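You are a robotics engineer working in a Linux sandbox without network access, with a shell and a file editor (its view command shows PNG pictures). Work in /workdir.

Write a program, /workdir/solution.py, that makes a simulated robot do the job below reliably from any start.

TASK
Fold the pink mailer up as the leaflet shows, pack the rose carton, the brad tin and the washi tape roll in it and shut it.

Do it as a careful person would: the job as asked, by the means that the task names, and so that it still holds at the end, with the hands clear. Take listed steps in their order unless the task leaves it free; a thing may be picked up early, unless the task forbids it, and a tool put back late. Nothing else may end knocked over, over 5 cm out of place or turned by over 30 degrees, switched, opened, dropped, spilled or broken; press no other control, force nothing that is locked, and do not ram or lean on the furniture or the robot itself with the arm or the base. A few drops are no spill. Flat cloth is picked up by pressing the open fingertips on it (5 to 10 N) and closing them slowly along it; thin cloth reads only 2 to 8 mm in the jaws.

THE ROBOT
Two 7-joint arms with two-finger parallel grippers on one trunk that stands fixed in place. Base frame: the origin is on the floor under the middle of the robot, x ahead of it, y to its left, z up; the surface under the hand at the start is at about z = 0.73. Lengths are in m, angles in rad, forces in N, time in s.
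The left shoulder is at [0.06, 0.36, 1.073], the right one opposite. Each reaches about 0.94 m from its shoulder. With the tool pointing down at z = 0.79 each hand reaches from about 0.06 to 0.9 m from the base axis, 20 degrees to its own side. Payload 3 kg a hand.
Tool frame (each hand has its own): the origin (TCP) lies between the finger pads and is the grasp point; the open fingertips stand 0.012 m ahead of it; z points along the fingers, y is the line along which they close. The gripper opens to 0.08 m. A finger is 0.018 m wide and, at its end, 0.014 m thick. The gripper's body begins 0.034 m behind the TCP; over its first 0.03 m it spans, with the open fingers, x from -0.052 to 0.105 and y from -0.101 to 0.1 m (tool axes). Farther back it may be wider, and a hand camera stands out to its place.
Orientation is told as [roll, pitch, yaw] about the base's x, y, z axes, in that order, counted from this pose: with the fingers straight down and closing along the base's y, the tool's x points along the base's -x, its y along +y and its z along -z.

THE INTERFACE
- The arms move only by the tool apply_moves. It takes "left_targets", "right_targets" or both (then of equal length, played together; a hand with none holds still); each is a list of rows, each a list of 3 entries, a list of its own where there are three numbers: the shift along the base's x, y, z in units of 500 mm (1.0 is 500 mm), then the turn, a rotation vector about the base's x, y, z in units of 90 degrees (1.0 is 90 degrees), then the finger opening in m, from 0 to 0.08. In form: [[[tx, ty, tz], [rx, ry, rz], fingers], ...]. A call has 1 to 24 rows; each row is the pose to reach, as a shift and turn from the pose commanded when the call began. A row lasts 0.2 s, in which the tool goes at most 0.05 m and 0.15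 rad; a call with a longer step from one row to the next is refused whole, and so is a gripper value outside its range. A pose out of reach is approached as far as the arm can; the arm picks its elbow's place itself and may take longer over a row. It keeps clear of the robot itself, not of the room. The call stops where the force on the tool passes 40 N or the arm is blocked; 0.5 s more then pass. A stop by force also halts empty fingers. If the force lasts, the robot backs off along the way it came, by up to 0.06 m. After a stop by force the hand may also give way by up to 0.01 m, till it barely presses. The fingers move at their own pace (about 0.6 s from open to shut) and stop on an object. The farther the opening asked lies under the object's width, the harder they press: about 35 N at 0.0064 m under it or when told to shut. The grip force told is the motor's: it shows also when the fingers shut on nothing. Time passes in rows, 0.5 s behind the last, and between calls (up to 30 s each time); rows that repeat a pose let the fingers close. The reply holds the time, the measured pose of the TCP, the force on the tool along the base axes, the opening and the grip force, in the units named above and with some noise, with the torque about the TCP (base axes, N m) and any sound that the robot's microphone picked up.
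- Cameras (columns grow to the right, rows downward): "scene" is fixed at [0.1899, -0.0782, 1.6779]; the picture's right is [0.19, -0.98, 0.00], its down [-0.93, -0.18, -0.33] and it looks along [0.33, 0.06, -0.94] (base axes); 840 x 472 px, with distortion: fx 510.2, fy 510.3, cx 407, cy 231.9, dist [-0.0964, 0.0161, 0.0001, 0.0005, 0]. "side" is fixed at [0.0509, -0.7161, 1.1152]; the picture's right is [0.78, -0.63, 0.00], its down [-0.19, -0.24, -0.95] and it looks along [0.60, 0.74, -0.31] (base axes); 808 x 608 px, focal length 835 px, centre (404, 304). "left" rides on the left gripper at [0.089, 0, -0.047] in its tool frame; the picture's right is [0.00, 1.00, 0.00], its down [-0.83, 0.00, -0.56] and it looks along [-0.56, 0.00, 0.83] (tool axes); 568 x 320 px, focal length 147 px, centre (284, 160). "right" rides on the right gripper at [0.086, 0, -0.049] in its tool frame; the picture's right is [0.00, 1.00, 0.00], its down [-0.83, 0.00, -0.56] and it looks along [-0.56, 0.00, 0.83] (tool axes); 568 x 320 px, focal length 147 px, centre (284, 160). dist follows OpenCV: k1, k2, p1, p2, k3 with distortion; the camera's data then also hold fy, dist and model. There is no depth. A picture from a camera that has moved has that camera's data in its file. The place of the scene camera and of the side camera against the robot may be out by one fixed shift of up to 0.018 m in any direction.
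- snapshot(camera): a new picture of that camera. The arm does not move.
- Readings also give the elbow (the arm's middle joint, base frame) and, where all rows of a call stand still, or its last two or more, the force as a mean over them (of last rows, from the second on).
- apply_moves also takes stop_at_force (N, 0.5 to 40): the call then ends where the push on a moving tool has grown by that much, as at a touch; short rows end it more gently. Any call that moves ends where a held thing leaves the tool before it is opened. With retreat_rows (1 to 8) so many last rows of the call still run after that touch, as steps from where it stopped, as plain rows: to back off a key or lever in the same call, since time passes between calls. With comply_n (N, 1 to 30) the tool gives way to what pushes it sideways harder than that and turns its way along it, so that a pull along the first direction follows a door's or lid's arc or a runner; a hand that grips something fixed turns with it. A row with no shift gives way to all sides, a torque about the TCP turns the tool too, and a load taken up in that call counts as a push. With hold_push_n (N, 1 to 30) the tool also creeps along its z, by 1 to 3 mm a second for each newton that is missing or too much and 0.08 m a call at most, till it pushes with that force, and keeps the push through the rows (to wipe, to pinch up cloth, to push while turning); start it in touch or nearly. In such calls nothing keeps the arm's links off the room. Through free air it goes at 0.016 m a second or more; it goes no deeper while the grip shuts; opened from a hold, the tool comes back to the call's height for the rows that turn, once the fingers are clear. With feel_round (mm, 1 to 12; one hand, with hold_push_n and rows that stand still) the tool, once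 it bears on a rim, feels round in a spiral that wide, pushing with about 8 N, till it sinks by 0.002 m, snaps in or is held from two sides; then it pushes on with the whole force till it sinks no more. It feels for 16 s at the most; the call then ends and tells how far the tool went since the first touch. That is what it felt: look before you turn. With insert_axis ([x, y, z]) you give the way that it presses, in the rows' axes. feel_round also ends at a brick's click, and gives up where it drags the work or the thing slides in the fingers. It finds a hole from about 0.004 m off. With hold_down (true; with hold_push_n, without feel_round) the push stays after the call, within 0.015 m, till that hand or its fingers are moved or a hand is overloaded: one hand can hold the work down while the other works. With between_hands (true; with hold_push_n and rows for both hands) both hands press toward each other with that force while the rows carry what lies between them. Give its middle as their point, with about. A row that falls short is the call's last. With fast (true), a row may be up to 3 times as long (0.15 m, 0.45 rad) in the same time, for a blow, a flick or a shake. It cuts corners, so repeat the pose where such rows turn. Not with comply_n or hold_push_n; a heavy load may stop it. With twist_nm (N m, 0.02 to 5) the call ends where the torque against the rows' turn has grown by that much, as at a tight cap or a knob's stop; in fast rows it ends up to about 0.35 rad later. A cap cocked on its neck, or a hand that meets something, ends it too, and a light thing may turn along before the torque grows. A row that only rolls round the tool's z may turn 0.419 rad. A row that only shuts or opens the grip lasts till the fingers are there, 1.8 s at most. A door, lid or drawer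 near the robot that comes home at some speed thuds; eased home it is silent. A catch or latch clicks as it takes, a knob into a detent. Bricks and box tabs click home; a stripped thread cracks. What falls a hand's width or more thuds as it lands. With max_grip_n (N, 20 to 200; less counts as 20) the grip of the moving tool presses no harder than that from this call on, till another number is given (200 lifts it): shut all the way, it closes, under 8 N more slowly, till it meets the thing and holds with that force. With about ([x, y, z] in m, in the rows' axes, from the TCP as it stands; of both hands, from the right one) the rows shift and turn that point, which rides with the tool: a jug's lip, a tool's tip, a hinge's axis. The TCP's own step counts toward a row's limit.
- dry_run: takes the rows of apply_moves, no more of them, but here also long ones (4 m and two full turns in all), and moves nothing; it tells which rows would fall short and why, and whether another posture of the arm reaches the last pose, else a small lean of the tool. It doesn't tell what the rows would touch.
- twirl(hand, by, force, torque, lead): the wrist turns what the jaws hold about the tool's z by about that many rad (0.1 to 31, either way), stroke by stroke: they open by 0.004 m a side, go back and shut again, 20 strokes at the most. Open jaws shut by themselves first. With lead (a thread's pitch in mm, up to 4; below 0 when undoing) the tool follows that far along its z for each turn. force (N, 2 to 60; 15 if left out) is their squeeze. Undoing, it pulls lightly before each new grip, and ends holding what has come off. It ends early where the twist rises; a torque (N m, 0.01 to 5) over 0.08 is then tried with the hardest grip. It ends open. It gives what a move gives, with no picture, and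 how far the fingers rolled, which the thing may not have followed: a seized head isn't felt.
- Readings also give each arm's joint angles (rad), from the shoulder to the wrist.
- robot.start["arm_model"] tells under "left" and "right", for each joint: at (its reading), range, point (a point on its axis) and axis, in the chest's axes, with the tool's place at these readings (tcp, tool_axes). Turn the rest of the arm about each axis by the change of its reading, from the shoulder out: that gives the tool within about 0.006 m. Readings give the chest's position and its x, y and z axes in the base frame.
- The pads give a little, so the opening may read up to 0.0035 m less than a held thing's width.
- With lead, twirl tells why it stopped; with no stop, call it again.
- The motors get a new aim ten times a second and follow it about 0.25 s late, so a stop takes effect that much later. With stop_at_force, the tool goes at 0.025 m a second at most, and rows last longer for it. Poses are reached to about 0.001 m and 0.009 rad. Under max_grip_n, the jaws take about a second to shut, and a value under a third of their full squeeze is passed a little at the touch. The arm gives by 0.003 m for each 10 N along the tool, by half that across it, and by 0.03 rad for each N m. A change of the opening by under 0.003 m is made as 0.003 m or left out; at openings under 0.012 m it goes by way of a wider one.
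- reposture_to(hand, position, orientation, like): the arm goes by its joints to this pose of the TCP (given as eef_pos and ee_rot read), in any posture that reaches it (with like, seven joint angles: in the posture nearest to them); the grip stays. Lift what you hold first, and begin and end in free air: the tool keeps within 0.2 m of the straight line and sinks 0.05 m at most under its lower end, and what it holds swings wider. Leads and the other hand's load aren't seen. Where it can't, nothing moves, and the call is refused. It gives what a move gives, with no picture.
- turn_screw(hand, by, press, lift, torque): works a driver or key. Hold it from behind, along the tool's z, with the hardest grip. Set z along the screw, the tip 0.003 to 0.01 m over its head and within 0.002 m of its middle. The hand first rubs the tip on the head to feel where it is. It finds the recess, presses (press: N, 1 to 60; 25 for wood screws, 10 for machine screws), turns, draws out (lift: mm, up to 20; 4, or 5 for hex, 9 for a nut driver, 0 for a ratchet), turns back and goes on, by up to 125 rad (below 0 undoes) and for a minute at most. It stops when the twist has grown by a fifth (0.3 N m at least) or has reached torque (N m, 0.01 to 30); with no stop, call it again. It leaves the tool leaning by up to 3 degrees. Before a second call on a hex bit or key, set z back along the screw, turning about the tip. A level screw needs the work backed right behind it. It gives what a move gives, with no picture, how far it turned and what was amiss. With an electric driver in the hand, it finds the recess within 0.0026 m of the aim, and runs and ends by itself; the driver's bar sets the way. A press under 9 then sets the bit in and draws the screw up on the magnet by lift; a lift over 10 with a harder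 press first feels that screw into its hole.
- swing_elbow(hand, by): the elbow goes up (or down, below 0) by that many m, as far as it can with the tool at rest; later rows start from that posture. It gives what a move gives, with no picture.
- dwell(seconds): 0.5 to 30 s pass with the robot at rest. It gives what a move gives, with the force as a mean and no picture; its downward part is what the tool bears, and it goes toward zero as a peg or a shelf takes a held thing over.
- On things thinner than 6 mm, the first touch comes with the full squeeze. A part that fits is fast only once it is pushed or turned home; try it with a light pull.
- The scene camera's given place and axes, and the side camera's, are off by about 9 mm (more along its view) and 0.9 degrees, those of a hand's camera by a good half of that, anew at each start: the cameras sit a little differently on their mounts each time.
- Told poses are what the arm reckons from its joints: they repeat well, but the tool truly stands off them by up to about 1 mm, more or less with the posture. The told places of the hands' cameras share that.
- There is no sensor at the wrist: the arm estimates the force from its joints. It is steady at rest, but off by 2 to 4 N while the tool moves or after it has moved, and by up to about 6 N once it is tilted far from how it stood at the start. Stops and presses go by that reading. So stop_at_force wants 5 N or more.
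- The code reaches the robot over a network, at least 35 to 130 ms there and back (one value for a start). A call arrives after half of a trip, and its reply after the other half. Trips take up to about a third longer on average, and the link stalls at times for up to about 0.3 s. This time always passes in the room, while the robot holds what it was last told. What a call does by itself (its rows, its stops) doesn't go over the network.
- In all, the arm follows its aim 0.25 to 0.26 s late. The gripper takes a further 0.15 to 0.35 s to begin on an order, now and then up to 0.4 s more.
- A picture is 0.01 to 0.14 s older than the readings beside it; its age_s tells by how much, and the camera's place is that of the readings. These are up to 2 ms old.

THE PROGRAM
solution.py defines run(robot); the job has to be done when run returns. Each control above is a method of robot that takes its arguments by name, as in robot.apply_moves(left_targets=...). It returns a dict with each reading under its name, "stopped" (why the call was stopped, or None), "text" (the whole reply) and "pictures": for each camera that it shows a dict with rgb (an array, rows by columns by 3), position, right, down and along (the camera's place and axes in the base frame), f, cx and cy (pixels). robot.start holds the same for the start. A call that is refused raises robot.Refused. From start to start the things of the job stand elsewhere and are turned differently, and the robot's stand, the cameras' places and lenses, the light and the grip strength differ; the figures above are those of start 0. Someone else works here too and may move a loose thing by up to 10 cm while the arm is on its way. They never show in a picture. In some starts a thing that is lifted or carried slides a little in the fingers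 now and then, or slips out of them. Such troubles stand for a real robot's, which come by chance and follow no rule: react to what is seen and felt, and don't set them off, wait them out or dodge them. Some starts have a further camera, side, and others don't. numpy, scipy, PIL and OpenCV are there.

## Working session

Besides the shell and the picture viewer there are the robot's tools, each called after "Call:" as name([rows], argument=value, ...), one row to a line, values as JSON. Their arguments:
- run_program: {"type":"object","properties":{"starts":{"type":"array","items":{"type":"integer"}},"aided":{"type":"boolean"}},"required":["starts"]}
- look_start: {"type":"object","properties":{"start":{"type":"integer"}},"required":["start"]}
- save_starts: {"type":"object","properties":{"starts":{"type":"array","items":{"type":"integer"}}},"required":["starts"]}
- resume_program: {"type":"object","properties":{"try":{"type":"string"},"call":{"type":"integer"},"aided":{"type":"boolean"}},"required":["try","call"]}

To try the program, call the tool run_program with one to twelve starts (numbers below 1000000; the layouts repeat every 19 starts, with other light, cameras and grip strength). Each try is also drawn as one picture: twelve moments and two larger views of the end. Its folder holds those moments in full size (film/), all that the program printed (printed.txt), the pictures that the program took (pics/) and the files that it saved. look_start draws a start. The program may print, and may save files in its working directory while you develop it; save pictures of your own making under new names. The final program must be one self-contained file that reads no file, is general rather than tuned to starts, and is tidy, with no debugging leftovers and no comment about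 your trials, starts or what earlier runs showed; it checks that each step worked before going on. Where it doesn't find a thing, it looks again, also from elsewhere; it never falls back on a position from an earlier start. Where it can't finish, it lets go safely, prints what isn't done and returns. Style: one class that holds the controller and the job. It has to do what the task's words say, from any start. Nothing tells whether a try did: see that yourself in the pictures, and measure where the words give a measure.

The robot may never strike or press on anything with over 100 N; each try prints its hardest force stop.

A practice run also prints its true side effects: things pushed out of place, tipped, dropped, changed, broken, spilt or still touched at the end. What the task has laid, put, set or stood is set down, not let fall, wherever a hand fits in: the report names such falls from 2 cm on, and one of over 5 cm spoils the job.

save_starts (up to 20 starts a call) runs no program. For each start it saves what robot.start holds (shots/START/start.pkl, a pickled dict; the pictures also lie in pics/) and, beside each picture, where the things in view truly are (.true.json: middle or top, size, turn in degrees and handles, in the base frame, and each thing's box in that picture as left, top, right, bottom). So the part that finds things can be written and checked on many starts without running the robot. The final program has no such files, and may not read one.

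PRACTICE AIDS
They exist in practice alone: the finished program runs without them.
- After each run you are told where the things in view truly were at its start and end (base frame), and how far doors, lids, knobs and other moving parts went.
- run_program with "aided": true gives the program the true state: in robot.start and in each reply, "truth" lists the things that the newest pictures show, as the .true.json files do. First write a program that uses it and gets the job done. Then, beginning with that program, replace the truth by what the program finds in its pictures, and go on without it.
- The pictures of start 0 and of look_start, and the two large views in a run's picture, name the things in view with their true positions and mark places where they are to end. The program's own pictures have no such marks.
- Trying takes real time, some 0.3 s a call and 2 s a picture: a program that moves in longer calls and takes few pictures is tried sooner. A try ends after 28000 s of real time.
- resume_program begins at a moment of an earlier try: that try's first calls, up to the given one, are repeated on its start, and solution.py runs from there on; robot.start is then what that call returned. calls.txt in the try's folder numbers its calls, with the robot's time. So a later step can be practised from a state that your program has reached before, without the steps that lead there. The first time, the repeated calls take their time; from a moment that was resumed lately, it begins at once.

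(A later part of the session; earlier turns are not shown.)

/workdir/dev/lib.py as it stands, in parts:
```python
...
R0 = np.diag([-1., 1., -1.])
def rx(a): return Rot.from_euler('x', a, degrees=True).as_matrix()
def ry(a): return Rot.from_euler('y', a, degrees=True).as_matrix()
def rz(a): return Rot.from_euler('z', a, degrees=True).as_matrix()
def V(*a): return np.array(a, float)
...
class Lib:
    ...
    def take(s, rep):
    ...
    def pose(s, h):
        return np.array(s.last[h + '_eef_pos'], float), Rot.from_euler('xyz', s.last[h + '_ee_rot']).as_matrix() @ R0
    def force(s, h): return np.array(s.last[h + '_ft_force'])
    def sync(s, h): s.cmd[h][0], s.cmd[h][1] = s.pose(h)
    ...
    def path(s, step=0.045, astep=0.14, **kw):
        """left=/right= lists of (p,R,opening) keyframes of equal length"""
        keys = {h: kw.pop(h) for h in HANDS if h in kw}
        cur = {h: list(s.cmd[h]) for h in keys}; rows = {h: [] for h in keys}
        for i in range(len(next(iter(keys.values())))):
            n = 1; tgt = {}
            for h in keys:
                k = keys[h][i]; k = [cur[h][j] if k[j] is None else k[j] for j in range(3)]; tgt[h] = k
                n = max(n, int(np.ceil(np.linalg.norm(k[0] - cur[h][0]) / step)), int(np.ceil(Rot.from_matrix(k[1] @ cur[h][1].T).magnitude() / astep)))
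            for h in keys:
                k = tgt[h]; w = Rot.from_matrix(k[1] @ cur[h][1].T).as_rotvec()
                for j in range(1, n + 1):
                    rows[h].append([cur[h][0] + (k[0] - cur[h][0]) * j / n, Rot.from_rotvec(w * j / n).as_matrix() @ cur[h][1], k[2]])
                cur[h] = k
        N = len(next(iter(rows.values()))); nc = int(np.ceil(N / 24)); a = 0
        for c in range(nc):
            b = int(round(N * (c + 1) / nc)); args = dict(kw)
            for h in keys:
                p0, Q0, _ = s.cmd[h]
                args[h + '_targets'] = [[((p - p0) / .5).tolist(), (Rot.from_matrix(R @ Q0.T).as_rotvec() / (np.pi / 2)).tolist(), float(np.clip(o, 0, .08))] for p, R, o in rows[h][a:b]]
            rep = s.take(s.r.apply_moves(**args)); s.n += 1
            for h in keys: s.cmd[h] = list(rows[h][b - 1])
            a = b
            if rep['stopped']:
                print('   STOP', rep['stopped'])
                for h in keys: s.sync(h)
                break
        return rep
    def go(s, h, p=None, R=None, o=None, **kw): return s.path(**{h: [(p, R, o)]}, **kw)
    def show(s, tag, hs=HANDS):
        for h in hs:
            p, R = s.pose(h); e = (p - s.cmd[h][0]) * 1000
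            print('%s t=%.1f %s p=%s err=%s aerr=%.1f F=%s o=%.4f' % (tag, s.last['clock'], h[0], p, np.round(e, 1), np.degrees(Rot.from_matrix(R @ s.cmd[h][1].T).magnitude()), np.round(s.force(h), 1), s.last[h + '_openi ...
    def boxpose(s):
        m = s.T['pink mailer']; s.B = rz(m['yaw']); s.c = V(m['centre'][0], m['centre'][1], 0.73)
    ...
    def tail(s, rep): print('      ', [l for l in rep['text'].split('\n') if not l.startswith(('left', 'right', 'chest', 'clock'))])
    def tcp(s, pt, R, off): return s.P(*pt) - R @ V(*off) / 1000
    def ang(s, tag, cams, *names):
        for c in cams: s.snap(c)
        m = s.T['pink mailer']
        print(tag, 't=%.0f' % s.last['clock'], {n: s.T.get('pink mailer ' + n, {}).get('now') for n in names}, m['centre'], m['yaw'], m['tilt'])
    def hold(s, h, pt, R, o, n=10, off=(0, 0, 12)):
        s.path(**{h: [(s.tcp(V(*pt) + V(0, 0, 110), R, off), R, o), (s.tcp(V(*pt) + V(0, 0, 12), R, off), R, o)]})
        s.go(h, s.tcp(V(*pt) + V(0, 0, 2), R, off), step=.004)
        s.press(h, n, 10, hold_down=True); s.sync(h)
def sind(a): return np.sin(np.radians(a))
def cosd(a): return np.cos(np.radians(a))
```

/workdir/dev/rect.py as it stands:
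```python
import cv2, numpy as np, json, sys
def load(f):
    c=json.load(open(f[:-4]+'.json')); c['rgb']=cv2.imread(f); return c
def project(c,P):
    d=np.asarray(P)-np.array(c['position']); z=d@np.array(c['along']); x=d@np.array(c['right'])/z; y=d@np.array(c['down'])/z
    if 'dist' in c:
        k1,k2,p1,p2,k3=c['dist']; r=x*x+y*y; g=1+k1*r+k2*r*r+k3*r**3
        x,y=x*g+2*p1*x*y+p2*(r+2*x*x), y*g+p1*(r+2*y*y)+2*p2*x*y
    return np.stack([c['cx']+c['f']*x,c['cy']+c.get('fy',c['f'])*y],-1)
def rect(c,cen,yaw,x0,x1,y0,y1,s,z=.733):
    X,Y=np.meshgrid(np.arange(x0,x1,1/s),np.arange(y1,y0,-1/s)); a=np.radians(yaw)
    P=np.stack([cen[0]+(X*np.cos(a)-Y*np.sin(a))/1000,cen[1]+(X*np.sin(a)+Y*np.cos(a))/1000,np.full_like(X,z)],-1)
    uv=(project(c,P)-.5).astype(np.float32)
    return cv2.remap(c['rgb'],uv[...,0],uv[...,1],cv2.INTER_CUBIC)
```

```bash
cd /workdir; cat > dev/e3.py <<'E'
def run(robot):
    s = Lib(robot); s.boxpose(); B = s.B
    s.hold('left', (-62, 15, 3), B @ ry(-15) @ R0, 0.03, n=15)
    R = B @ rz(180) @ R0; off = (0, -14, 12); X = 60; h = 'right'
    s.go(h, s.tcp((X + 60, -110, 150), R, off), R, 0.0); s.go(h, s.tcp((X, -110, 15), R, off)); s.go(h, s.tcp((X, -107, .3), R, off), step=.004)
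    f0 = s.force(h)
    for y in np.arange(-105, -99, .7):
        s.go(h, s.tcp((X, y, .3), R, off)); f = (s.force(h) - f0) @ B
        print('y %.1f' % y, np.round(f, 1), np.round((s.pose(h)[0] - s.cmd[h][0]) @ B * 1000, 1))
        if f[1] < -4: break
    r = -51.5 - y
    def at(a, back=0):
        if a <= 90:
            drop = np.interp(a, [0, 40, 90], [-.3, 0, 12])
            return (X, -51.5 - r * cosd(a) - 1.5 * sind(a) - back, 1.5 + r * sind(a) - 1.5 * cosd(a) - drop)
        return (X, -51.5 - 40 * cosd(a) - 1.5 * sind(a) - back, 1.5 + 40 * sind(a) - 1.5 * cosd(a))
    def arc(a0, a1, d=4): s.path(right=[(s.tcp(at(a), R, off), R, 0.) for a in np.linspace(a0, a1, int(abs(a1 - a0) / d) + 2)[1:]])
    N = ('front wall',)
    a0 = 0
    for a in (3, 7, 12, 20, 35):
        arc(a0, a, 2); s.ang(str(a), ['right'], *N); print('     ', np.round((s.force(h) - f0) @ B, 1)); a0 = a
    if s.T['pink mailer front wall']['now'] < 5: return
    arc(35, 60); s.ang('60', ['right'], *N); print('     ', np.round((s.force(h) - f0) @ B, 1))
    s.go(h, s.tcp(at(60, 35), R, off)); s.ang('rel', ['right'], *N)
    s.go(h, s.tcp(at(35, 10), R, off))
    arc(35, 90); s.ang('90', ['right'], *N); print('     ', np.round((s.force(h) - f0) @ B, 1))
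    s.go(h, s.tcp(at(90, 35), R, off)); s.ang('rel', ['right'], *N)
    s.take(robot.dwell(seconds=20)); s.ang('rel+20', ['right'], *N)
    s.go(h, s.tcp(at(90), R, off)); s.take(robot.dwell(seconds=20)); s.ang('90 held', ['right'], *N)
    s.go(h, s.tcp(at(90, 35), R, off)); s.ang('rel', ['right'], *N)
    for a in (110, 110, 125):
        s.go(h, s.tcp(at(90), R, off)); arc(90, a); s.ang(str(a), ['right'], *N)
        s.go(h, s.tcp(at(a, 50), R, off)); s.ang('rel', ['right'], *N)
    s.take(robot.dwell(seconds=30)); s.ang('rel+30', ['right'], *N)
E
cat dev/lib.py dev/e3.py > solution.py
```

```text
(no output)
```

Call:
run_program(starts=[7], aided=true)

```text
start 7: the program ran to its end; ended at 26 s after 23 calls; force stops 0; side effects: swap box is still touched; picture: runs/005_start7/film.png
truly, at the start (base frame, m): pink mailer middle [0.542, -0.197, 0.731], turned -74.0 degrees; rose carton middle [0.576, 0.264, 0.746], turned 51.0 degrees; pink mailer inside top [0.545, -0.196, 0.733], turned -74.0 degrees; brad tin middle [0.64, 0.201, 0.746], turned 45.0 degrees; washi tape roll middle [0.704, 0.137, 0.746], turned 45.0 degrees; pink mailer right back ear middle [0.644, -0.274, 0.731], turned to 0.0 degrees (shut 90.0, open 0.0); pink mailer right outer wall middle [0.572, -0.303, 0.731], turned to -0.0 degrees (shut 90.0, open 0.0); pink mailer back wall middle [0.617, -0.175, 0.731], turned to -0.0 degrees (shut 90.0, open 0.0); pink mailer right wall top middle [0.58, -0.331, 0.731], turned to -0.0 degrees (shut 90.0, open 0.0); pink mailer right lid wing middle [0.716, -0.242, 0.731], turned to 0.0 degrees (shut 90.0, open 0.0); pink mailer right inner wall middle [0.588, -0.359, 0.731], turned to -0.0 degrees (shut 90.0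, open 0.0); small project board middle [0.64, 0.201, 0.733], turned 45.0 degrees; pink mailer lid middle [0.69, -0.154, 0.731], turned to -0.0 degrees (shut 90.0, open 0.0); pink mailer right front ear middle [0.496, -0.317, 0.731], turned to -0.0 degrees (shut 90.0, open 0.0); pink mailer front wall middle [0.467, -0.219, 0.731], turned to 0.0 degrees (shut 90.0, open 0.0); pink mailer left back ear middle [0.587, -0.078, 0.731], turned to 0.0 degrees (shut 90.0, open 0.0)
truly, at the end (base frame, m): pink mailer middle [0.544, -0.199, 0.731], turned -73.0 degrees; rose carton middle [0.576, 0.264, 0.746], turned 51.0 degrees; pink mailer inside top [0.548, -0.198, 0.733], turned -73.0 degrees; brad tin middle [0.64, 0.201, 0.746], turned 45.0 degrees; washi tape roll middle [0.704, 0.137, 0.746], turned 45.0 degrees; pink mailer left outer wall middle [0.513, -0.094, 0.732], turned to 0.3 degrees (shut 90.0, open 0.0); pink mailer right front ear middle [0.5, -0.319, 0.732], turned to 0.0 degrees (shut 90.0, open 0.0); pink mailer left back ear middle [0.588, -0.079, 0.732], turned to 0.3 degrees (shut 90.0, open 0.0); pink mailer front wall middle [0.469, -0.221, 0.732], turned to 0.3 degrees (shut 90.0, open 0.0); pink mailer left wall top middle [0.504, -0.065, 0.732], turned to 0.0 degrees (shut 90.0, open 0.0); pink mailer back wall middle [0.619, -0.177, 0.732], turned to 0.0 degrees (shut 90.0, open 0.0); pink mailer left front ear middle [0.441, -0.123, 0.732], turned to 0.0 degrees (shut 90.0, open 0.0); pink mailer left inner wall middle [0.496, -0.037, 0.732], turned to -0.0 degrees (shut 90.0, open 0.0); pink mailer right outer wall middle [0.575, -0.305, 0.732], turned to 0.5 degrees (shut 90.0, open 0.0); pink mailer right wall top middle [0.584, -0.333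, 0.732], turned to -0.0 degrees (shut 90.0, open 0.0); pink mailer left lid wing middle [0.667, -0.068, 0.732], turned to 0.2 degrees (shut 90.0, open 0.0)
truly, parts that move: pink mailer right back ear turns from 90 (shut) to 0 (open) degrees: 0 at the start, 0 to 0 on the way, 0 at the end; pink mailer right outer wall turns from 90 (shut) to 0 (open) degrees: -0 at the start, -0 to 0.5 on the way, 0.5 at the end; pink mailer back wall turns from 90 (shut) to 0 (open) degrees: -0 at the start, -0 to -0 on the way, 0 at the end; pink mailer right wall top turns from 90 (shut) to 0 (open) degrees: -0 at the start, -0 to -0 on the way, -0 at the end; pink mailer right lid wing turns from 90 (shut) to 0 (open) degrees: 0 at the start, 0 to 0 on the way, 0 at the end; pink mailer right inner wall turns from 90 (shut) to 0 (open) degrees: -0 at the start, -0 to -0 on the way, -0 at the end; pink mailer lid turns from 90 (shut) to 0 (open) degrees: -0 at the start, -0 to -0 on the way, -0 at the end; pink mailer right front ear turns from 90 (shut) to 0 (open) degrees: -0 at the start, -0 to -0 on the way, 0 at the end
y -105.0 [-0.1 -0.3 -0.5] [-0.1 -0.4  0.2]
y -104.3 [ 0.4 -0.8 -0.5] [-0.4 -0.3  0.5]
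y -103.6 [ 0.4 -0.8 -0.6] [-0.4 -1.1  0.5]
y -102.9 [ 0.9 -0.7 -0.3] [-0.8 -1.1  0.8]
y -102.2 [ 1.9 -2.7 -0.4] [-0.3 -0.7  0.2]
y -101.5 [ 2.1 -3.3  0. ] [-0.3 -1.3  0.2]
y -100.8 [ 3.3 -4.8  0.5] [ 0.  -1.3  0.5]
3 t=19 {'front wall': 2.4} [0.543, -0.199, 0.731] -74.0 0
      [ 2.  -2.7 -1.3]
7 t=20 {'front wall': 5.8} [0.544, -0.199, 0.732] -74.0 0
      [ 2.9 -2.9 -3.2]
12 t=22 {'front wall': 0.5} [0.544, -0.199, 0.731] -73.0 0
      [ 2.7 -3.5 -3. ]
20 t=23 {'front wall': 0.3} [0.544, -0.199, 0.731] -73.0 0
      [ 0.7 -0.3 -1.6]
35 t=25 {'front wall': 0.3} [0.544, -0.199, 0.731] -73.0 0
      [-0.2 -0.  -0.9]
```

```bash
cd /workdir; cat >> dev/lib.py <<'E'
def hold2(s, h, pt, R, o, n=14, off=(0, 0, 12)):
    """position-based hold: steps down till the force is n"""
    s.path(**{h: [(s.tcp(V(*pt) + V(0, 0, 110), R, off), R, o), (s.tcp(V(*pt) + V(0, 0, 12), R, off), R, o)]})
    s.go(h, s.tcp(V(*pt) + V(0, 0, 2), R, off), step=.004); f0 = s.force(h)
    for d in np.arange(0, 8, 1.):
        s.go(h, s.tcp(V(*pt) - V(0, 0, d), R, off), step=.001); f = s.force(h) - f0
        if f[2] > n: break
    print('hold', h, d, np.round(f @ s.B, 1), np.round((s.pose(h)[0] - s.cmd[h][0]) @ s.B * 1000, 1))
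Lib.hold2 = hold2
E
python3 - <<'E'
t=open('/workdir/dev/e3.py').read()
t=t.replace("s.hold('left', (-62, 15, 3), B @ ry(-15) @ R0, 0.03, n=15)","s.hold2('left', (-20, 42, 3), B @ rz(90) @ ry(20) @ R0, 0.08, off=(-8, 0, 11.5))")
t=t.replace("X = 60","X = 35").replace("np.arange(-105, -99, .7)","np.arange(-104, -99.5, 1.)").replace("if f[1] < -4: break","if f[1] < -9: break")
t=t.replace("[-.3, 0, 12])","[-.3, 0, 12]); global RR; RR = B @ rx(np.interp(a, [0, 15, 80], [0, 0, 30])) @ rz(180) @ R0")
t=t.replace("def arc(a0, a1, d=4): s.path(right=[(s.tcp(at(a), R, off), R, 0.) for a in","def key(a, back=0):\n        p = at(a, back); return (s.tcp(p, RR, off), RR, 0.)\n    def arc(a0, a1, d=4): s.path(right=[key(a) for a in")
import re
t=re.sub(r"s\.go\(h, s\.tcp\(at\(([^)]*)\), R, off\)\)",r"s.go(h, *key(\1))",t)
open('/workdir/dev/e3.py','w').write(t)
E
cat dev/lib.py dev/e3.py > solution.py
```

```text
(no output)
```

Call:
run_program(starts=[6], aided=true)

```text
start 6: the program ran to its end; ended at 29 s after 28 calls; force stops 0; side effects: none; picture: runs/006_start6/film.png
truly, at the start (base frame, m): pink mailer middle [0.463, -0.129, 0.731], turned -77.0 degrees; rose carton middle [0.435, 0.184, 0.746], turned 128.0 degrees; pink mailer inside top [0.467, -0.128, 0.733], turned -77.0 degrees; brad tin middle [0.511, 0.231, 0.746], turned 122.0 degrees; washi tape roll middle [0.588, 0.279, 0.746], turned 122.0 degrees; pink mailer right lid wing middle [0.635, -0.182, 0.731], turned to 0.0 degrees (shut 90.0, open 0.0); pink mailer lid middle [0.614, -0.094, 0.731], turned to -0.0 degrees (shut 90.0, open 0.0); small project board middle [0.511, 0.231, 0.733], turned 122.0 degrees; pink mailer back wall middle [0.539, -0.111, 0.731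], turned to -0.0 degrees (shut 90.0, open 0.0); pink mailer right back ear middle [0.561, -0.211, 0.731], turned to 0.0 degrees (shut 90.0, open 0.0); pink mailer tuck flap middle [0.684, -0.077, 0.731], turned to -0.0 degrees (shut 90.0, open 0.0); pink mailer right outer wall middle [0.488, -0.236, 0.731], turned to -0.0 degrees (shut 90.0, open 0.0); pink mailer left lid wing middle [0.594, -0.005, 0.731], turned to 0.0 degrees (shut 90.0, open 0.0); pink mailer right wall top middle [0.495, -0.265, 0.731], turned to -0.0 degrees (shut 90.0, open 0.0); pink mailer left back ear middle [0.515, -0.012, 0.731], turned to 0.0 degrees (shut 90.0, open 0.0); pink mailer right inner wall middle [0.502, -0.293, 0.731], turned to -0.0 degrees (shut 90.0, open 0.0)
truly, at the end (base frame, m): pink mailer middle [0.463, -0.129, 0.731], turned -77.0 degrees; rose carton middle [0.435, 0.184, 0.746], turned 128.0 degrees; pink mailer inside top [0.467, -0.128, 0.733], turned -77.0 degrees; brad tin middle [0.511, 0.231, 0.746], turned 122.0 degrees; washi tape roll middle [0.588, 0.279, 0.746], turned 122.0 degrees; pink mailer left back ear middle [0.515, -0.012, 0.731], turned to 0.0 degrees (shut 90.0, open 0.0); pink mailer left outer wall middle [0.438, -0.022, 0.731], turned to -0.0 degrees (shut 90.0, open 0.0); pink mailer left wall top middle [0.431, 0.007, 0.731], turned to -0.0 degrees (shut 90.0, open 0.0); pink mailer left inner wall middle [0.425, 0.035, 0.731], turned to -0.0 degrees (shut 90.0, open 0.0); pink mailer back wall middle [0.539, -0.111, 0.731], turned to -0.0 degrees (shut 90.0, open 0.0); pink mailer left lid wing middle [0.594, -0.005, 0.731], turned to 0.0 degrees (shut 90.0, open 0.0); pink mailer left front ear middle [0.365, -0.047, 0.731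], turned to -0.0 degrees (shut 90.0, open 0.0); pink mailer lid middle [0.614, -0.094, 0.731], turned to -0.0 degrees (shut 90.0, open 0.0); pink mailer front wall middle [0.388, -0.147, 0.731], turned to 0.0 degrees (shut 90.0, open 0.0); pink mailer tuck flap middle [0.684, -0.077, 0.731], turned to -0.0 degrees (shut 90.0, open 0.0); pink mailer right back ear middle [0.561, -0.211, 0.731], turned to 0.0 degrees (shut 90.0, open 0.0)
truly, parts that move: pink mailer right lid wing turns from 90 (shut) to 0 (open) degrees: 0 at the start, 0 to 0 on the way, 0 at the end; pink mailer lid turns from 90 (shut) to 0 (open) degrees: -0 at the start, -0 to -0 on the way, -0 at the end; pink mailer back wall turns from 90 (shut) to 0 (open) degrees: -0 at the start, -0 to -0 on the way, -0 at the end; pink mailer right back ear turns from 90 (shut) to 0 (open) degrees: 0 at the start, 0 to 0 on the way, 0 at the end; pink mailer tuck flap turns from 90 (shut) to 0 (open) degrees: -0 at the start, -0 to -0 on the way, -0 at the end; pink mailer right outer wall turns from 90 (shut) to 0 (open) degrees: -0 at the start, -0 to -0 on the way, -0 at the end; pink mailer left lid wing turns from 90 (shut) to 0 (open) degrees: 0 at the start, 0 to 0 on the way, 0 at the end; pink mailer right wall top turns from 90 (shut) to 0 (open) degrees: -0 at the start, -0 to -0 on the way, -0 at the end
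hold left 7.0 [0.  0.1 0. ] [-74.8  18.9 140.7]
y -104.0 [-0.  -0.5 -0.3] [ 13.5 244.8 248.5]
y -103.0 [ 0.4 -0.8 -0.1] [ 13.2 245.  248.6]
y -102.0 [ 0.3 -0.7 -0.1] [ 13.5 245.  248.5]
y -101.0 [-0.1 -0.5 -0.3] [ 13.3 245.1 248.4]
y -100.0 [-0.5 -0.7  0.1] [ 14.1 245.2 248.4]
3 t=21 {'front wall': 0.0} [0.463, -0.129, 0.731] -77.0 0
      [-0.2 -0.5 -0.6]
7 t=23 {'front wall': 0.0} [0.463, -0.129, 0.731] -77.0 0
      [-0.  -0.1 -0.8]
12 t=24 {'front wall': 0.0} [0.463, -0.129, 0.731] -77.0 0
      [-0.2 -0.3 -0.8]
20 t=26 {'front wall': 0.0} [0.463, -0.129, 0.731] -77.0 0
      [ 0.5 -0.3  0.2]
35 t=28 {'front wall': 0.0} [0.463, -0.129, 0.731] -77.0 0
      [ 0.3 -1.3 -0.1]
```

```bash
cd /workdir; python3 - <<'E'
t=open('dev/lib.py').read()
t=t.replace("""                for h in keys: s.sync(h)
                break
""","""                for h in keys: s.sync(h)
                break
            if any(np.linalg.norm(s.pose(h)[0] - s.cmd[h][0]) > .008 for h in keys):
                print('   SHORT'); s.tail(rep); s.show('   ', keys); print([s.last[h + '_joint angles'] for h in keys])
                raise SystemError('short')
""")
open('dev/lib.py','w').write(t)
t=open('dev/e3.py').read()
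t=t.replace("    s.hold2(","    s.go('right', V(.4, -.5, 1.0), rz(45) @ R0)\n    s.hold2(")
open('dev/e3.py','w').write(t)
E
cat dev/lib.py dev/e3.py > solution.py
```

```text
(no output)
```

Call:
run_program(starts=[6], aided=true)

```text
start 6: the program crashed; ended at 41 s after 34 calls; force stops 0; side effects: swap box is still touched; picture: runs/007_start6/film.png
truly, at the start (base frame, m): pink mailer middle [0.463, -0.129, 0.731], turned -77.0 degrees; rose carton middle [0.435, 0.184, 0.746], turned 128.0 degrees; pink mailer inside top [0.467, -0.128, 0.733], turned -77.0 degrees; brad tin middle [0.511, 0.231, 0.746], turned 122.0 degrees; washi tape roll middle [0.588, 0.279, 0.746], turned 122.0 degrees; pink mailer right lid wing middle [0.635, -0.182, 0.731], turned to 0.0 degrees (shut 90.0, open 0.0); pink mailer lid middle [0.614, -0.094, 0.731], turned to -0.0 degrees (shut 90.0, open 0.0); small project board middle [0.511, 0.231, 0.733], turned 122.0 degrees; pink mailer back wall middle [0.539, -0.111, 0.731], turned to -0.0 degrees (shut 90.0, open 0.0); pink mailer right back ear middle [0.561, -0.211, 0.731], turned to 0.0 degrees (shut 90.0, open 0.0); pink mailer tuck flap middle [0.684, -0.077, 0.731], turned to -0.0 degrees (shut 90.0, open 0.0); pink mailer right outer wall middle [0.488, -0.236, 0.731], turned to -0.0 degrees (shut 90.0, open 0.0); pink mailer left lid wing middle [0.594, -0.005, 0.731], turned to 0.0 degrees (shut 90.0, open 0.0); pink mailer right wall top middle [0.495, -0.265, 0.731], turned to -0.0 degrees (shut 90.0, open 0.0); pink mailer left back ear middle [0.515, -0.012, 0.731], turned to 0.0 degrees (shut 90.0, open 0.0); pink mailer right inner wall middle [0.502, -0.293, 0.731],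 turned to -0.0 degrees (shut 90.0, open 0.0)
truly, at the end (base frame, m): pink mailer middle [0.469, -0.129, 0.731], turned -76.0 degrees; rose carton middle [0.435, 0.184, 0.746], turned 128.0 degrees; pink mailer inside top [0.473, -0.128, 0.733], turned -76.0 degrees; brad tin middle [0.511, 0.231, 0.746], turned 122.0 degrees; washi tape roll middle [0.588, 0.279, 0.746], turned 122.0 degrees; pink mailer back wall middle [0.545, -0.11, 0.732], turned to 0.0 degrees (shut 90.0, open 0.0); pink mailer front wall middle [0.395, -0.147, 0.74], turned to 18.1 degrees (shut 90.0, open 0.0); pink mailer right front ear middle [0.421, -0.246, 0.739], turned to 0.0 degrees (shut 90.0, open 0.0); pink mailer left back ear middle [0.518, -0.011, 0.732], turned to 0.1 degrees (shut 90.0, open 0.0); pink mailer left outer wall middle [0.442, -0.022, 0.732], turned to 0.8 degrees (shut 90.0, open 0.0); pink mailer lid middle [0.619, -0.091, 0.732], turned to 0.0 degrees (shut 90.0, open 0.0); pink mailer right outer wall middle [0.496, -0.235, 0.732], turned to 0.8 degrees (shut 90.0, open 0.0); pink mailer left wall top middle [0.435, 0.007, 0.732], turned to -0.0 degrees (shut 90.0, open 0.0); pink mailer right back ear middle [0.568, -0.209, 0.732], turned to 0.1 degrees (shut 90.0, open 0.0); pink mailer left lid wing middle [0.597, -0.002, 0.732], turned to 0.0 degrees (shut 90.0, open 0.0); pink mailer left front ear middle [0.371, -0.048, 0.739], turned to 0.0 degrees (shut 90.0, open 0.0)
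truly, parts that move: pink mailer right lid wing turns from 90 (shut) to 0 (open) degrees: 0 at the start, 0 to 0 on the way, 0 at the end; pink mailer lid turns from 90 (shut) to 0 (open) degrees: -0 at the start, -0 to -0 on the way, 0 at the end; pink mailer back wall turns from 90 (shut) to 0 (open) degrees: -0 at the start, -0 to 7.2 on the way, 0 at the end; pink mailer right back ear turns from 90 (shut) to 0 (open) degrees: 0 at the start, 0 to 0.1 on the way, 0.1 at the end; pink mailer tuck flap turns from 90 (shut) to 0 (open) degrees: -0 at the start, -0 to -0 on the way, -0 at the end; pink mailer right outer wall turns from 90 (shut) to 0 (open) degrees: -0 at the start, -0 to 1.3 on the way, 0.8 at the end; pink mailer left lid wing turns from 90 (shut) to 0 (open) degrees: 0 at the start, 0 to 0 on the way, 0 at the end; pink mailer right wall top turns from 90 (shut) to 0 (open) degrees: -0 at the start, -0 to -0 on the way, -0 at the end
hold left 6.0 [-1.3 -3.4 14.7] [0.6 0.3 6.6]
y -104.0 [ 0.7 -0.5 -0.2] [0.1 0.1 0.3]
y -103.0 [-0.1  0.1 -0.4] [0.8 0.  0.4]
y -102.0 [ 1.1 -1.5 -0.2] [ 0.6 -0.5  0.2]
y -101.0 [ 2.1 -4.3  0.2] [ 0.8 -1.2  0.1]
y -100.0 [ 2.2 -4.6  0.3] [ 0.9 -2.1  0.1]
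3 t=26 {'front wall': 2.2} [0.465, -0.129, 0.732] -77.0 0
      [ 1.4 -3.4 -2.1]
7 t=28 {'front wall': 3.4} [0.465, -0.129, 0.732] -77.0 1
      [ 1.9 -2.8 -2.4]
12 t=29 {'front wall': 3.7} [0.466, -0.129, 0.733] -77.0 2
      [ 2.9 -3.2 -1.6]
20 t=31 {'front wall': 5.1} [0.466, -0.129, 0.735] -77.0 4
      [ 0.9 -4.4 -2.7]
35 t=33 {'front wall': 8.5} [0.468, -0.129, 0.738] -76.0 7
      [ 3.  -9.7 -2.6]
60 t=36 {'front wall': 44.9} [0.471, -0.128, 0.731] -76.0 0
      [ 3.7 -8.8  2.6]
rel t=37 {'front wall': 18.1} [0.469, -0.129, 0.731] -76.0 0
   SHORT
       []
    t=40.8 r p=[ 0.39   -0.1817  0.7764] err=[-11.6  -2.6   5. ] aerr=6.2 F=[ 1.3 -0.6 -0.3] o=0.0000
[[1.005, 0.473, -0.412, 2.904, -0.014, -0.579, -1.115]]
Traceback (most recent call last):
  File "solution.py", line 129, in run
    arc(35, 90); s.ang('90', ['right'], *N); print('     ', np.round((s.force(h) - f0) @ B, 1))
    ~~~^^^^^^^^
  File "solution.py", line 120, in arc
    def arc(a0, a1, d=4): s.path(right=[key(a) for a in np.linspace(a0, a1, int(abs(a1 - a0) / d) + 2)[1:]])
                          ~~~~~~^^^^^^^^^^^^^^^^^^^^^^^^^^^^^^^^^^^^^^^^^^^^^^^^^^^^^^^^^^^^^^^^^^^^^^^^^^^^
  File "solution.py", line 63, in path
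    raise SystemError('short')
SystemError: short
```

```bash
cd /workdir
python3 - <<'E'
import sys; sys.path.insert(0,'/workdir/dev')
from rect import *
ims=[]
for i in range(19):
    c=load(f'/workdir/shots/{i}/pics/000_scene.png')
    im=rect(c,(0,0),-90,-600,750,0,1050,.3,z=.73)
    for x in (0.2,.4,.6,.8): cv2.line(im,(0,int((1050-x*1000)*.3)),(8,int((1050-x*1000)*.3)),(0,255,255),1)
    for y in (.36,0,-.36): cv2.circle(im,(int((600-y*1000)*.3),int(990*.3)),3,(0,0,255),-1)
    cv2.putText(im,str(i),(5,25),0,.8,(0,255,255),2); ims.append(im)
ims.append(ims[0]*0)
cv2.imwrite('/workdir/v/a.png',np.vstack([np.hstack(ims[r*5:r*5+5]) for r in range(4)]))
E
```

```text
(no output)
```

View /workdir/v/a.png

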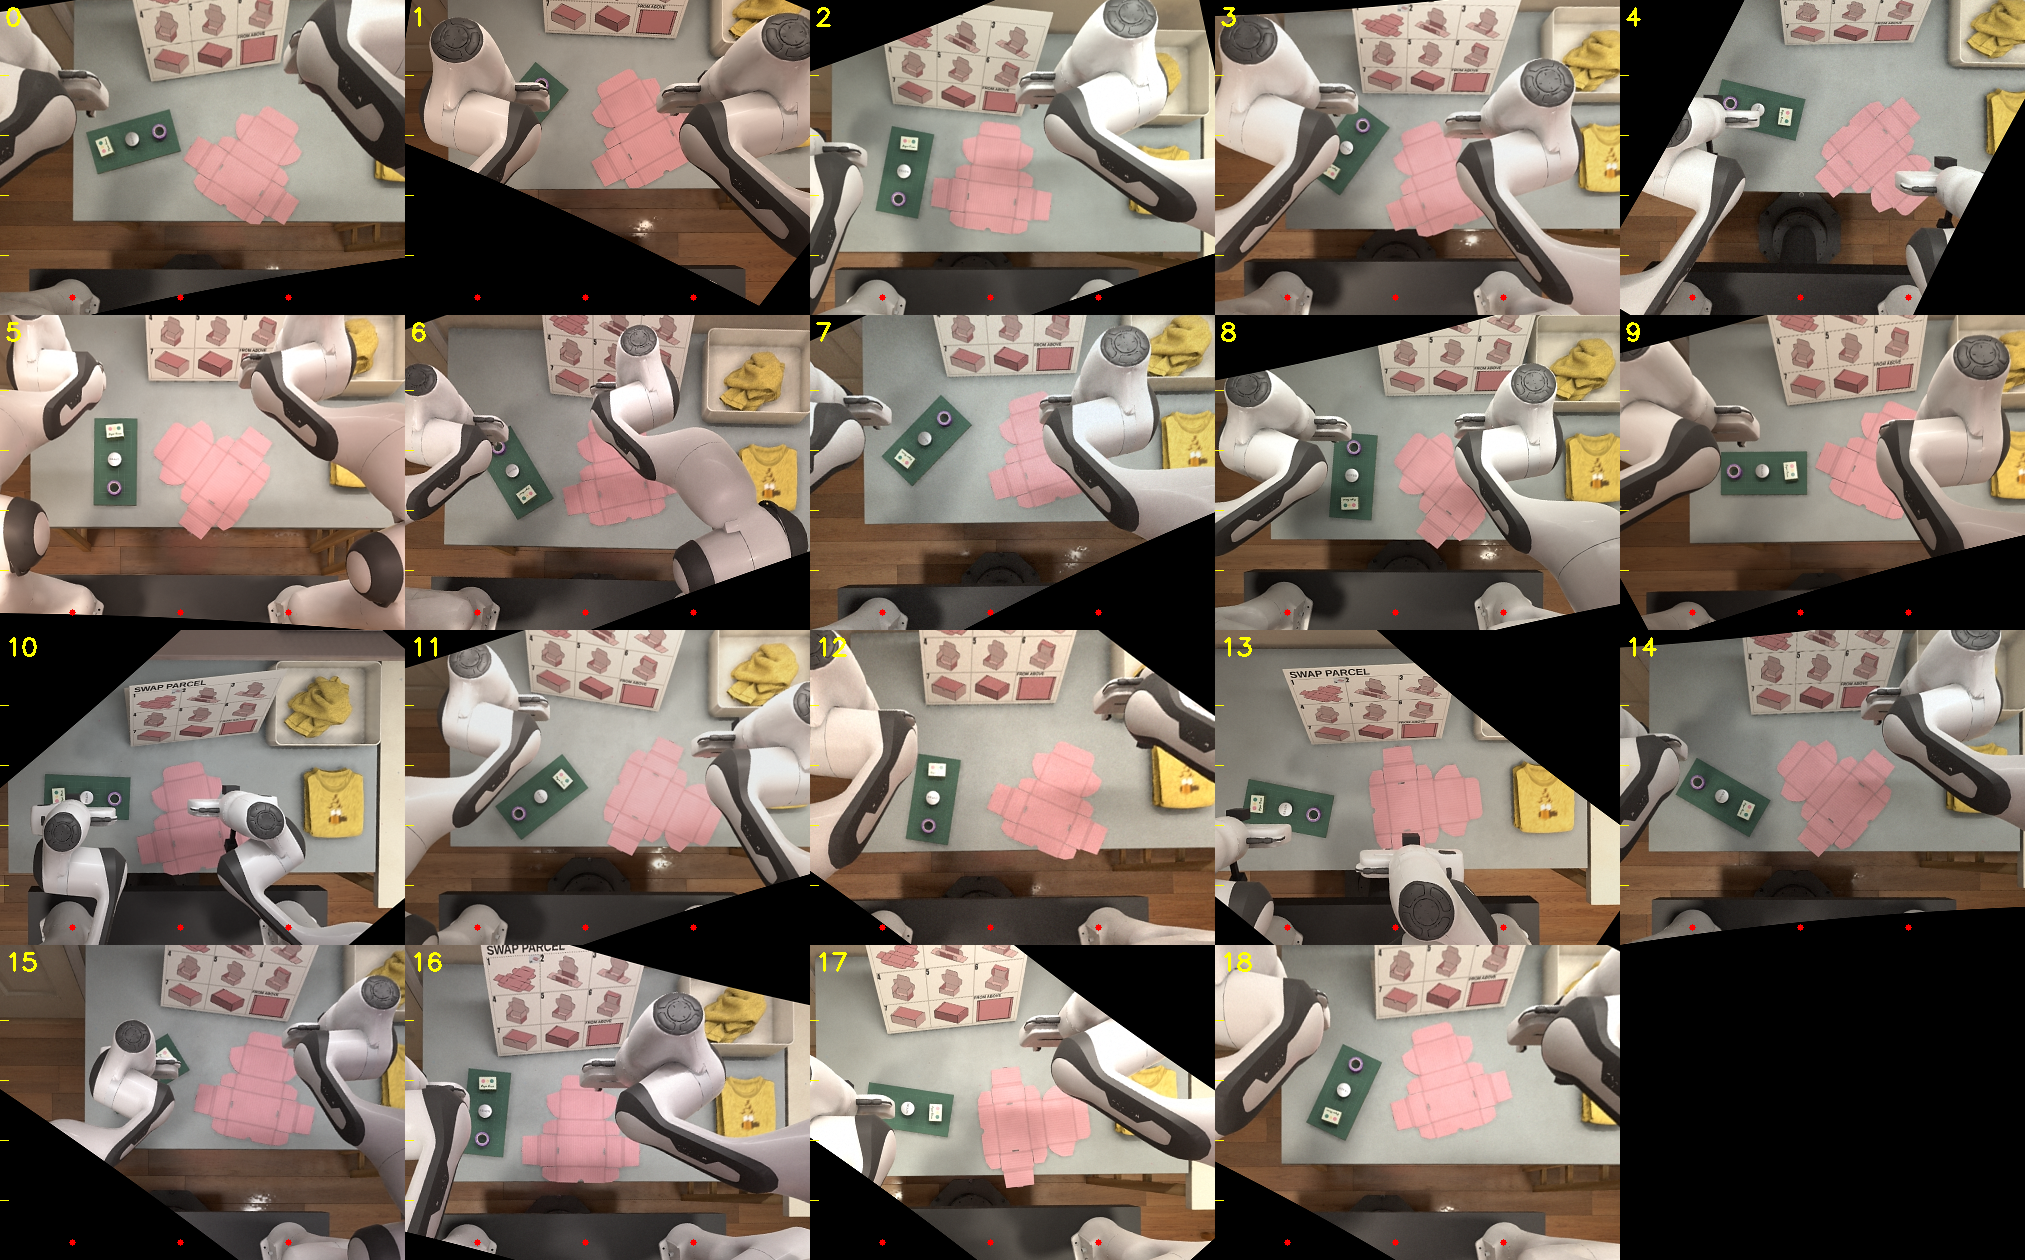

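```bash
cd /workdir
cat > dev/kin.py <<'E'
import numpy as np, pickle
from scipy.spatial.transform import Rotation as Rot
R0 = np.diag([-1., 1., -1.])
def rod(a, t):
    K = np.array([[0, -a[2], a[1]], [a[2], 0, -a[0]], [-a[1], a[0], 0]]); return np.eye(3) + np.sin(t) * K + (1 - np.cos(t)) * K @ K
def rx(a): return rod((1, 0, 0), np.radians(a))
def ry(a): return rod((0, 1, 0), np.radians(a))
def rz(a): return rod((0, 0, 1), np.radians(a))
class Arm:
    def __init__(s, m, chest=(0, 0, 1.0731)):
        s.at = np.array(m['at']); s.lim = np.array(m['range']); s.pt = np.array(m['point']) + chest; s.ax = np.array(m['axis']); s.ax /= np.linalg.norm(s.ax, axis=1)[:, None]
        s.tcp = np.array(m['tcp']) + chest; s.R = Rot.from_matrix(np.array(m['tool_axes']).T).as_matrix()
    def fk(s, q):
        R = np.eye(3); t = np.zeros(3); P = []; A = []
        for i in range(7):
            P.append(R @ s.pt[i] + t); A.append(R @ s.ax[i]); Q = rod(s.ax[i], q[i] - s.at[i]); t = t + R @ (s.pt[i] - Q @ s.pt[i]); R = R @ Q
        return R @ s.tcp + t, R @ s.R, np.array(P), np.array(A)
    def ik(s, p, R, q, it=30, lock3=None):
        q = q.copy()
        for _ in range(it):
            c, Q, P, A = s.fk(q); e = np.r_[p - c, .3 * Rot.from_matrix(R @ Q.T).as_rotvec()]
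            if np.linalg.norm(e) < 2e-4: break
            J = np.vstack([np.cross(A, c - P).T, .3 * A.T])
            if lock3 is not None: J[:, 2] = 0; q[2] = lock3
            d = J.T @ np.linalg.solve(J @ J.T + 1e-4 * np.eye(6), e); q += d * min(1, .4 / np.abs(d).max())
        return q, np.linalg.norm(e)
    def follow(s, q, p1, R1, n=8, **kw):
        p0, Q0, _, _ = s.fk(q); w = Rot.from_matrix(R1 @ Q0.T).as_rotvec()
        for k in range(1, n + 1): q, e = s.ik(p0 + (p1 - p0) * k / n, Rot.from_rotvec(w * k / n).as_matrix() @ Q0, q, **kw)
        return q, e
st = pickle.load(open('/workdir/shots/0/start.pkl', 'rb'))
ARM = {h: Arm(st['arm_model'][h]) for h in ('left', 'right')}
E
python3 - <<'E'
import sys; sys.path.insert(0,'/workdir/dev')
from kin import *
a=ARM['right']; np.set_printoptions(precision=2,suppress=True,linewidth=200)
print(a.fk(np.array([1.005, 0.473, -0.412, 2.904, -0.014, -0.579, -1.115]))[0])
for name,T in [('vert',np.eye(3)),('fwd25',ry(-25)),('back25',ry(25)),('in25',rx(25)),('in45',rx(45)),('in60',rx(60)),('out25',rx(-25))]:
    print(name,' (j4,j5,j6) cols y=-.45..+.2')
    for x in (.28,.36,.45,.55,.7):
        row=''
        for y in (-.45,-.3,-.15,0,.1,.2):
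            q,e=a.follow(a.at,np.array([x,y,.76]),R0,4)
            q,e=a.follow(q,np.array([x,y,.76]),T@R0,6)
            row+=' | %.1f %4.1f %5.2f%s'%(q[3],q[4],q[5],'*' if e>1e-3 or (q<a.lim[:,0]).any() or (q>a.lim[:,1]).any() else ' ')
        print('  ',x,row)
E
```

```text
[ 0.39 -0.18  0.78]
vert  (j4,j5,j6) cols y=-.45..+.2
   0.28  | 3.1 -0.2 -0.23* | 3.1  0.2 -0.26* | 3.0  0.0 -0.08  | 2.6 -0.5  0.19  | 2.3 -0.5  0.36  | 2.0 -0.5  0.54 
   0.36  | 2.9  0.0 -0.06  | 2.9 -0.1 -0.07  | 2.8 -0.3  0.06  | 2.4 -0.4  0.26  | 2.2 -0.4  0.42  | 1.8 -0.4  0.60 
   0.45  | 2.7  0.1  0.11  | 2.7 -0.1  0.10  | 2.5 -0.2  0.20  | 2.2 -0.3  0.37  | 2.0 -0.3  0.52  | 1.6 -0.4  0.70 
   0.55  | 2.4  0.1  0.29  | 2.4 -0.1  0.28  | 2.2 -0.2  0.36  | 2.0 -0.2  0.51  | 1.7 -0.3  0.66  | 1.2 -0.3  0.86 
   0.7  | 1.8  0.0  0.58  | 1.8 -0.1  0.57  | 1.7 -0.1  0.65  | 1.3 -0.2  0.82  | 0.8 -0.2  1.06  | 0.5  0.0  1.18*
fwd25  (j4,j5,j6) cols y=-.45..+.2
   0.28  | 3.1 -0.4 -1.12* | 3.2  0.3 -1.22* | 3.0  0.5 -0.57  | 2.5 -1.4  0.08* | 2.3 -1.1  0.33* | 2.0 -0.9  0.51 
   0.36  | 3.0 -0.2 -0.84* | 3.0  0.1 -0.89* | 2.9 -0.1 -0.50  | 2.5 -1.1 -0.08* | 2.2 -1.0  0.25  | 1.9 -0.9  0.46 
   0.45  | 2.8 -0.0 -0.61* | 2.8 -0.0 -0.64* | 2.7 -0.2 -0.41  | 2.3 -0.8 -0.06  | 2.1 -0.8  0.21  | 1.7 -0.7  0.44 
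   0.55  | 2.5  0.0 -0.40  | 2.6 -0.1 -0.42  | 2.4 -0.3 -0.27  | 2.1 -0.6  0.02  | 1.8 -0.6  0.25  | 1.5 -0.6  0.49 
   0.7  | 2.1  0.1 -0.10  | 2.1 -0.1 -0.11  | 1.9 -0.3  0.01  | 1.6 -0.4  0.24  | 1.3 -0.5  0.45  | 0.6 -0.2  0.81 
back25  (j4,j5,j6) cols y=-.45..+.2
   0.28  | 2.9 -0.1  0.45  | 2.9  0.1  0.45  | 2.7  0.1  0.47  | 2.4 -0.1  0.56  | 2.2 -0.2  0.66  | 1.8 -0.2  0.80 
   0.36  | 2.7 -0.0  0.59  | 2.7  0.0  0.59  | 2.5 -0.0  0.61  | 2.2 -0.1  0.69  | 2.0 -0.1  0.79  | 1.6 -0.1  0.93 
   0.45  | 2.4 -0.0  0.74  | 2.4 -0.0  0.74  | 2.3 -0.0  0.77  | 2.0 -0.0  0.86  | 1.7 -0.1  0.96  | 1.3 -0.1  1.12 
   0.55  | 2.0 -0.0  0.93  | 2.0 -0.0  0.92  | 1.9 -0.0  0.96  | 1.6 -0.0  1.06  | 1.3 -0.1  1.20  | 0.7 -0.0  1.44*
   0.7  | 1.3 -0.0  1.28  | 1.3 -0.0  1.28  | 1.1 -0.0  1.36  | 0.6 -0.0  1.56* | 0.4  0.0  1.58* | 0.5  0.0  1.51*
in25  (j4,j5,j6) cols y=-.45..+.2
   0.28  | 3.0 -0.7  0.27  | 3.1 -0.8 -0.25* | 3.0 -0.5 -0.53  | 2.7 -0.6 -0.48  | 2.5 -0.6 -0.31  | 2.2 -0.6 -0.12 
   0.36  | 2.8  0.0  0.26  | 2.9 -0.5 -0.04  | 2.8 -0.5 -0.27  | 2.6 -0.5 -0.25  | 2.3 -0.5 -0.15  | 2.0 -0.5 -0.00 
   0.45  | 2.6  0.4  0.40  | 2.7  0.1  0.12  | 2.6 -0.1 -0.04  | 2.4 -0.2 -0.05  | 2.2 -0.3  0.02  | 1.9 -0.3  0.14 
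   0.55  | 2.3  0.4  0.53  | 2.4  0.3  0.31  | 2.3  0.1  0.17  | 2.1 -0.1  0.16  | 1.9 -0.1  0.22  | 1.6 -0.2  0.34 
   0.7  | 1.7  0.3  0.77  | 1.8  0.3  0.60  | 1.7  0.2  0.50  | 1.5  0.0  0.51  | 1.2 -0.0  0.60  | 0.5  0.0  0.88*
in45  (j4,j5,j6) cols y=-.45..+.2
   0.28  | 2.8 -0.5  0.66  | 3.0 -1.1  0.25  | 2.9 -0.9 -0.66* | 2.7 -0.7 -0.96* | 2.5 -0.6 -0.82* | 2.2 -0.6 -0.65*
   0.36  | 2.7  0.0  0.59  | 2.8 -0.6  0.22  | 2.8 -0.8 -0.26  | 2.6 -0.7 -0.54  | 2.4 -0.6 -0.52  | 2.1 -0.6 -0.42 
   0.45  | 2.4  0.5  0.71  | 2.6  0.1  0.29  | 2.6 -0.2 -0.03  | 2.4 -0.4 -0.21  | 2.2 -0.4 -0.23  | 1.9 -0.4 -0.17 
   0.55  | 2.1  0.5  0.81  | 2.3  0.4  0.47  | 2.3  0.1  0.18  | 2.1 -0.1  0.04  | 1.9 -0.1  0.02  | 1.7 -0.2  0.07 
   0.7  | 1.5  0.5  1.01  | 1.7  0.4  0.74  | 1.7  0.3  0.53  | 1.6  0.2  0.42  | 1.3  0.1  0.43  | 0.8  0.3  0.59 
in60  (j4,j5,j6) cols y=-.45..+.2
   0.28  | 2.7 -0.4  0.91  | 2.9 -0.9  0.56  | 2.8 -1.4 -0.62* | 2.6 -0.8 -1.24* | 2.4 -0.7 -1.14* | 2.1 -0.6 -0.99*
   0.36  | 2.5  0.1  0.83  | 2.8 -0.5  0.47  | 2.7 -1.0 -0.01  | 2.5 -1.0 -0.63* | 2.3 -0.8 -0.71* | 2.0 -0.7 -0.65*
   0.45  | 2.3  0.5  0.94  | 2.5  0.1  0.48  | 2.6 -0.3  0.10  | 2.4 -0.6 -0.17  | 2.2 -0.6 -0.27  | 1.9 -0.6 -0.28 
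   0.55  | 2.0  0.6  1.04  | 2.2  0.5  0.64  | 2.3  0.1  0.28  | 2.1 -0.1  0.06  | 1.9 -0.2 -0.00  | 1.7 -0.3 -0.00 
   0.7  | 1.4  0.5  1.22  | 1.6  0.5  0.90  | 1.7  0.4  0.62  | 1.5  0.2  0.44  | 1.3  0.2  0.41  | 0.9  0.4  0.53 
out25  (j4,j5,j6) cols y=-.45..+.2
   0.28  | 3.1  0.7 -0.34* | 3.0  0.8  0.21  | 2.8 -0.1  0.46  | 2.3 -0.5  0.79  | 2.0 -0.4  0.98  | 1.6 -0.4  1.19 
   0.36  | 2.9  0.4 -0.10  | 2.9  0.1  0.20  | 2.6 -0.5  0.55  | 2.2 -0.5  0.83  | 1.9 -0.4  1.02  | 1.4 -0.4  1.24 
   0.45  | 2.7 -0.1  0.07  | 2.6 -0.4  0.34  | 2.4 -0.5  0.63  | 2.0 -0.4  0.89  | 1.6 -0.4  1.08  | 1.1 -0.4  1.34 
   0.55  | 2.4 -0.3  0.28  | 2.3 -0.5  0.49  | 2.1 -0.4  0.73  | 1.7 -0.4  0.99  | 1.3 -0.4  1.21  | 0.4 -0.0  1.60*
   0.7  | 1.8 -0.3  0.58  | 1.7 -0.3  0.74  | 1.5 -0.4  0.96  | 0.9 -0.3  1.30  | 0.6 -0.0  1.44* | 0.5  0.0  1.47*
```

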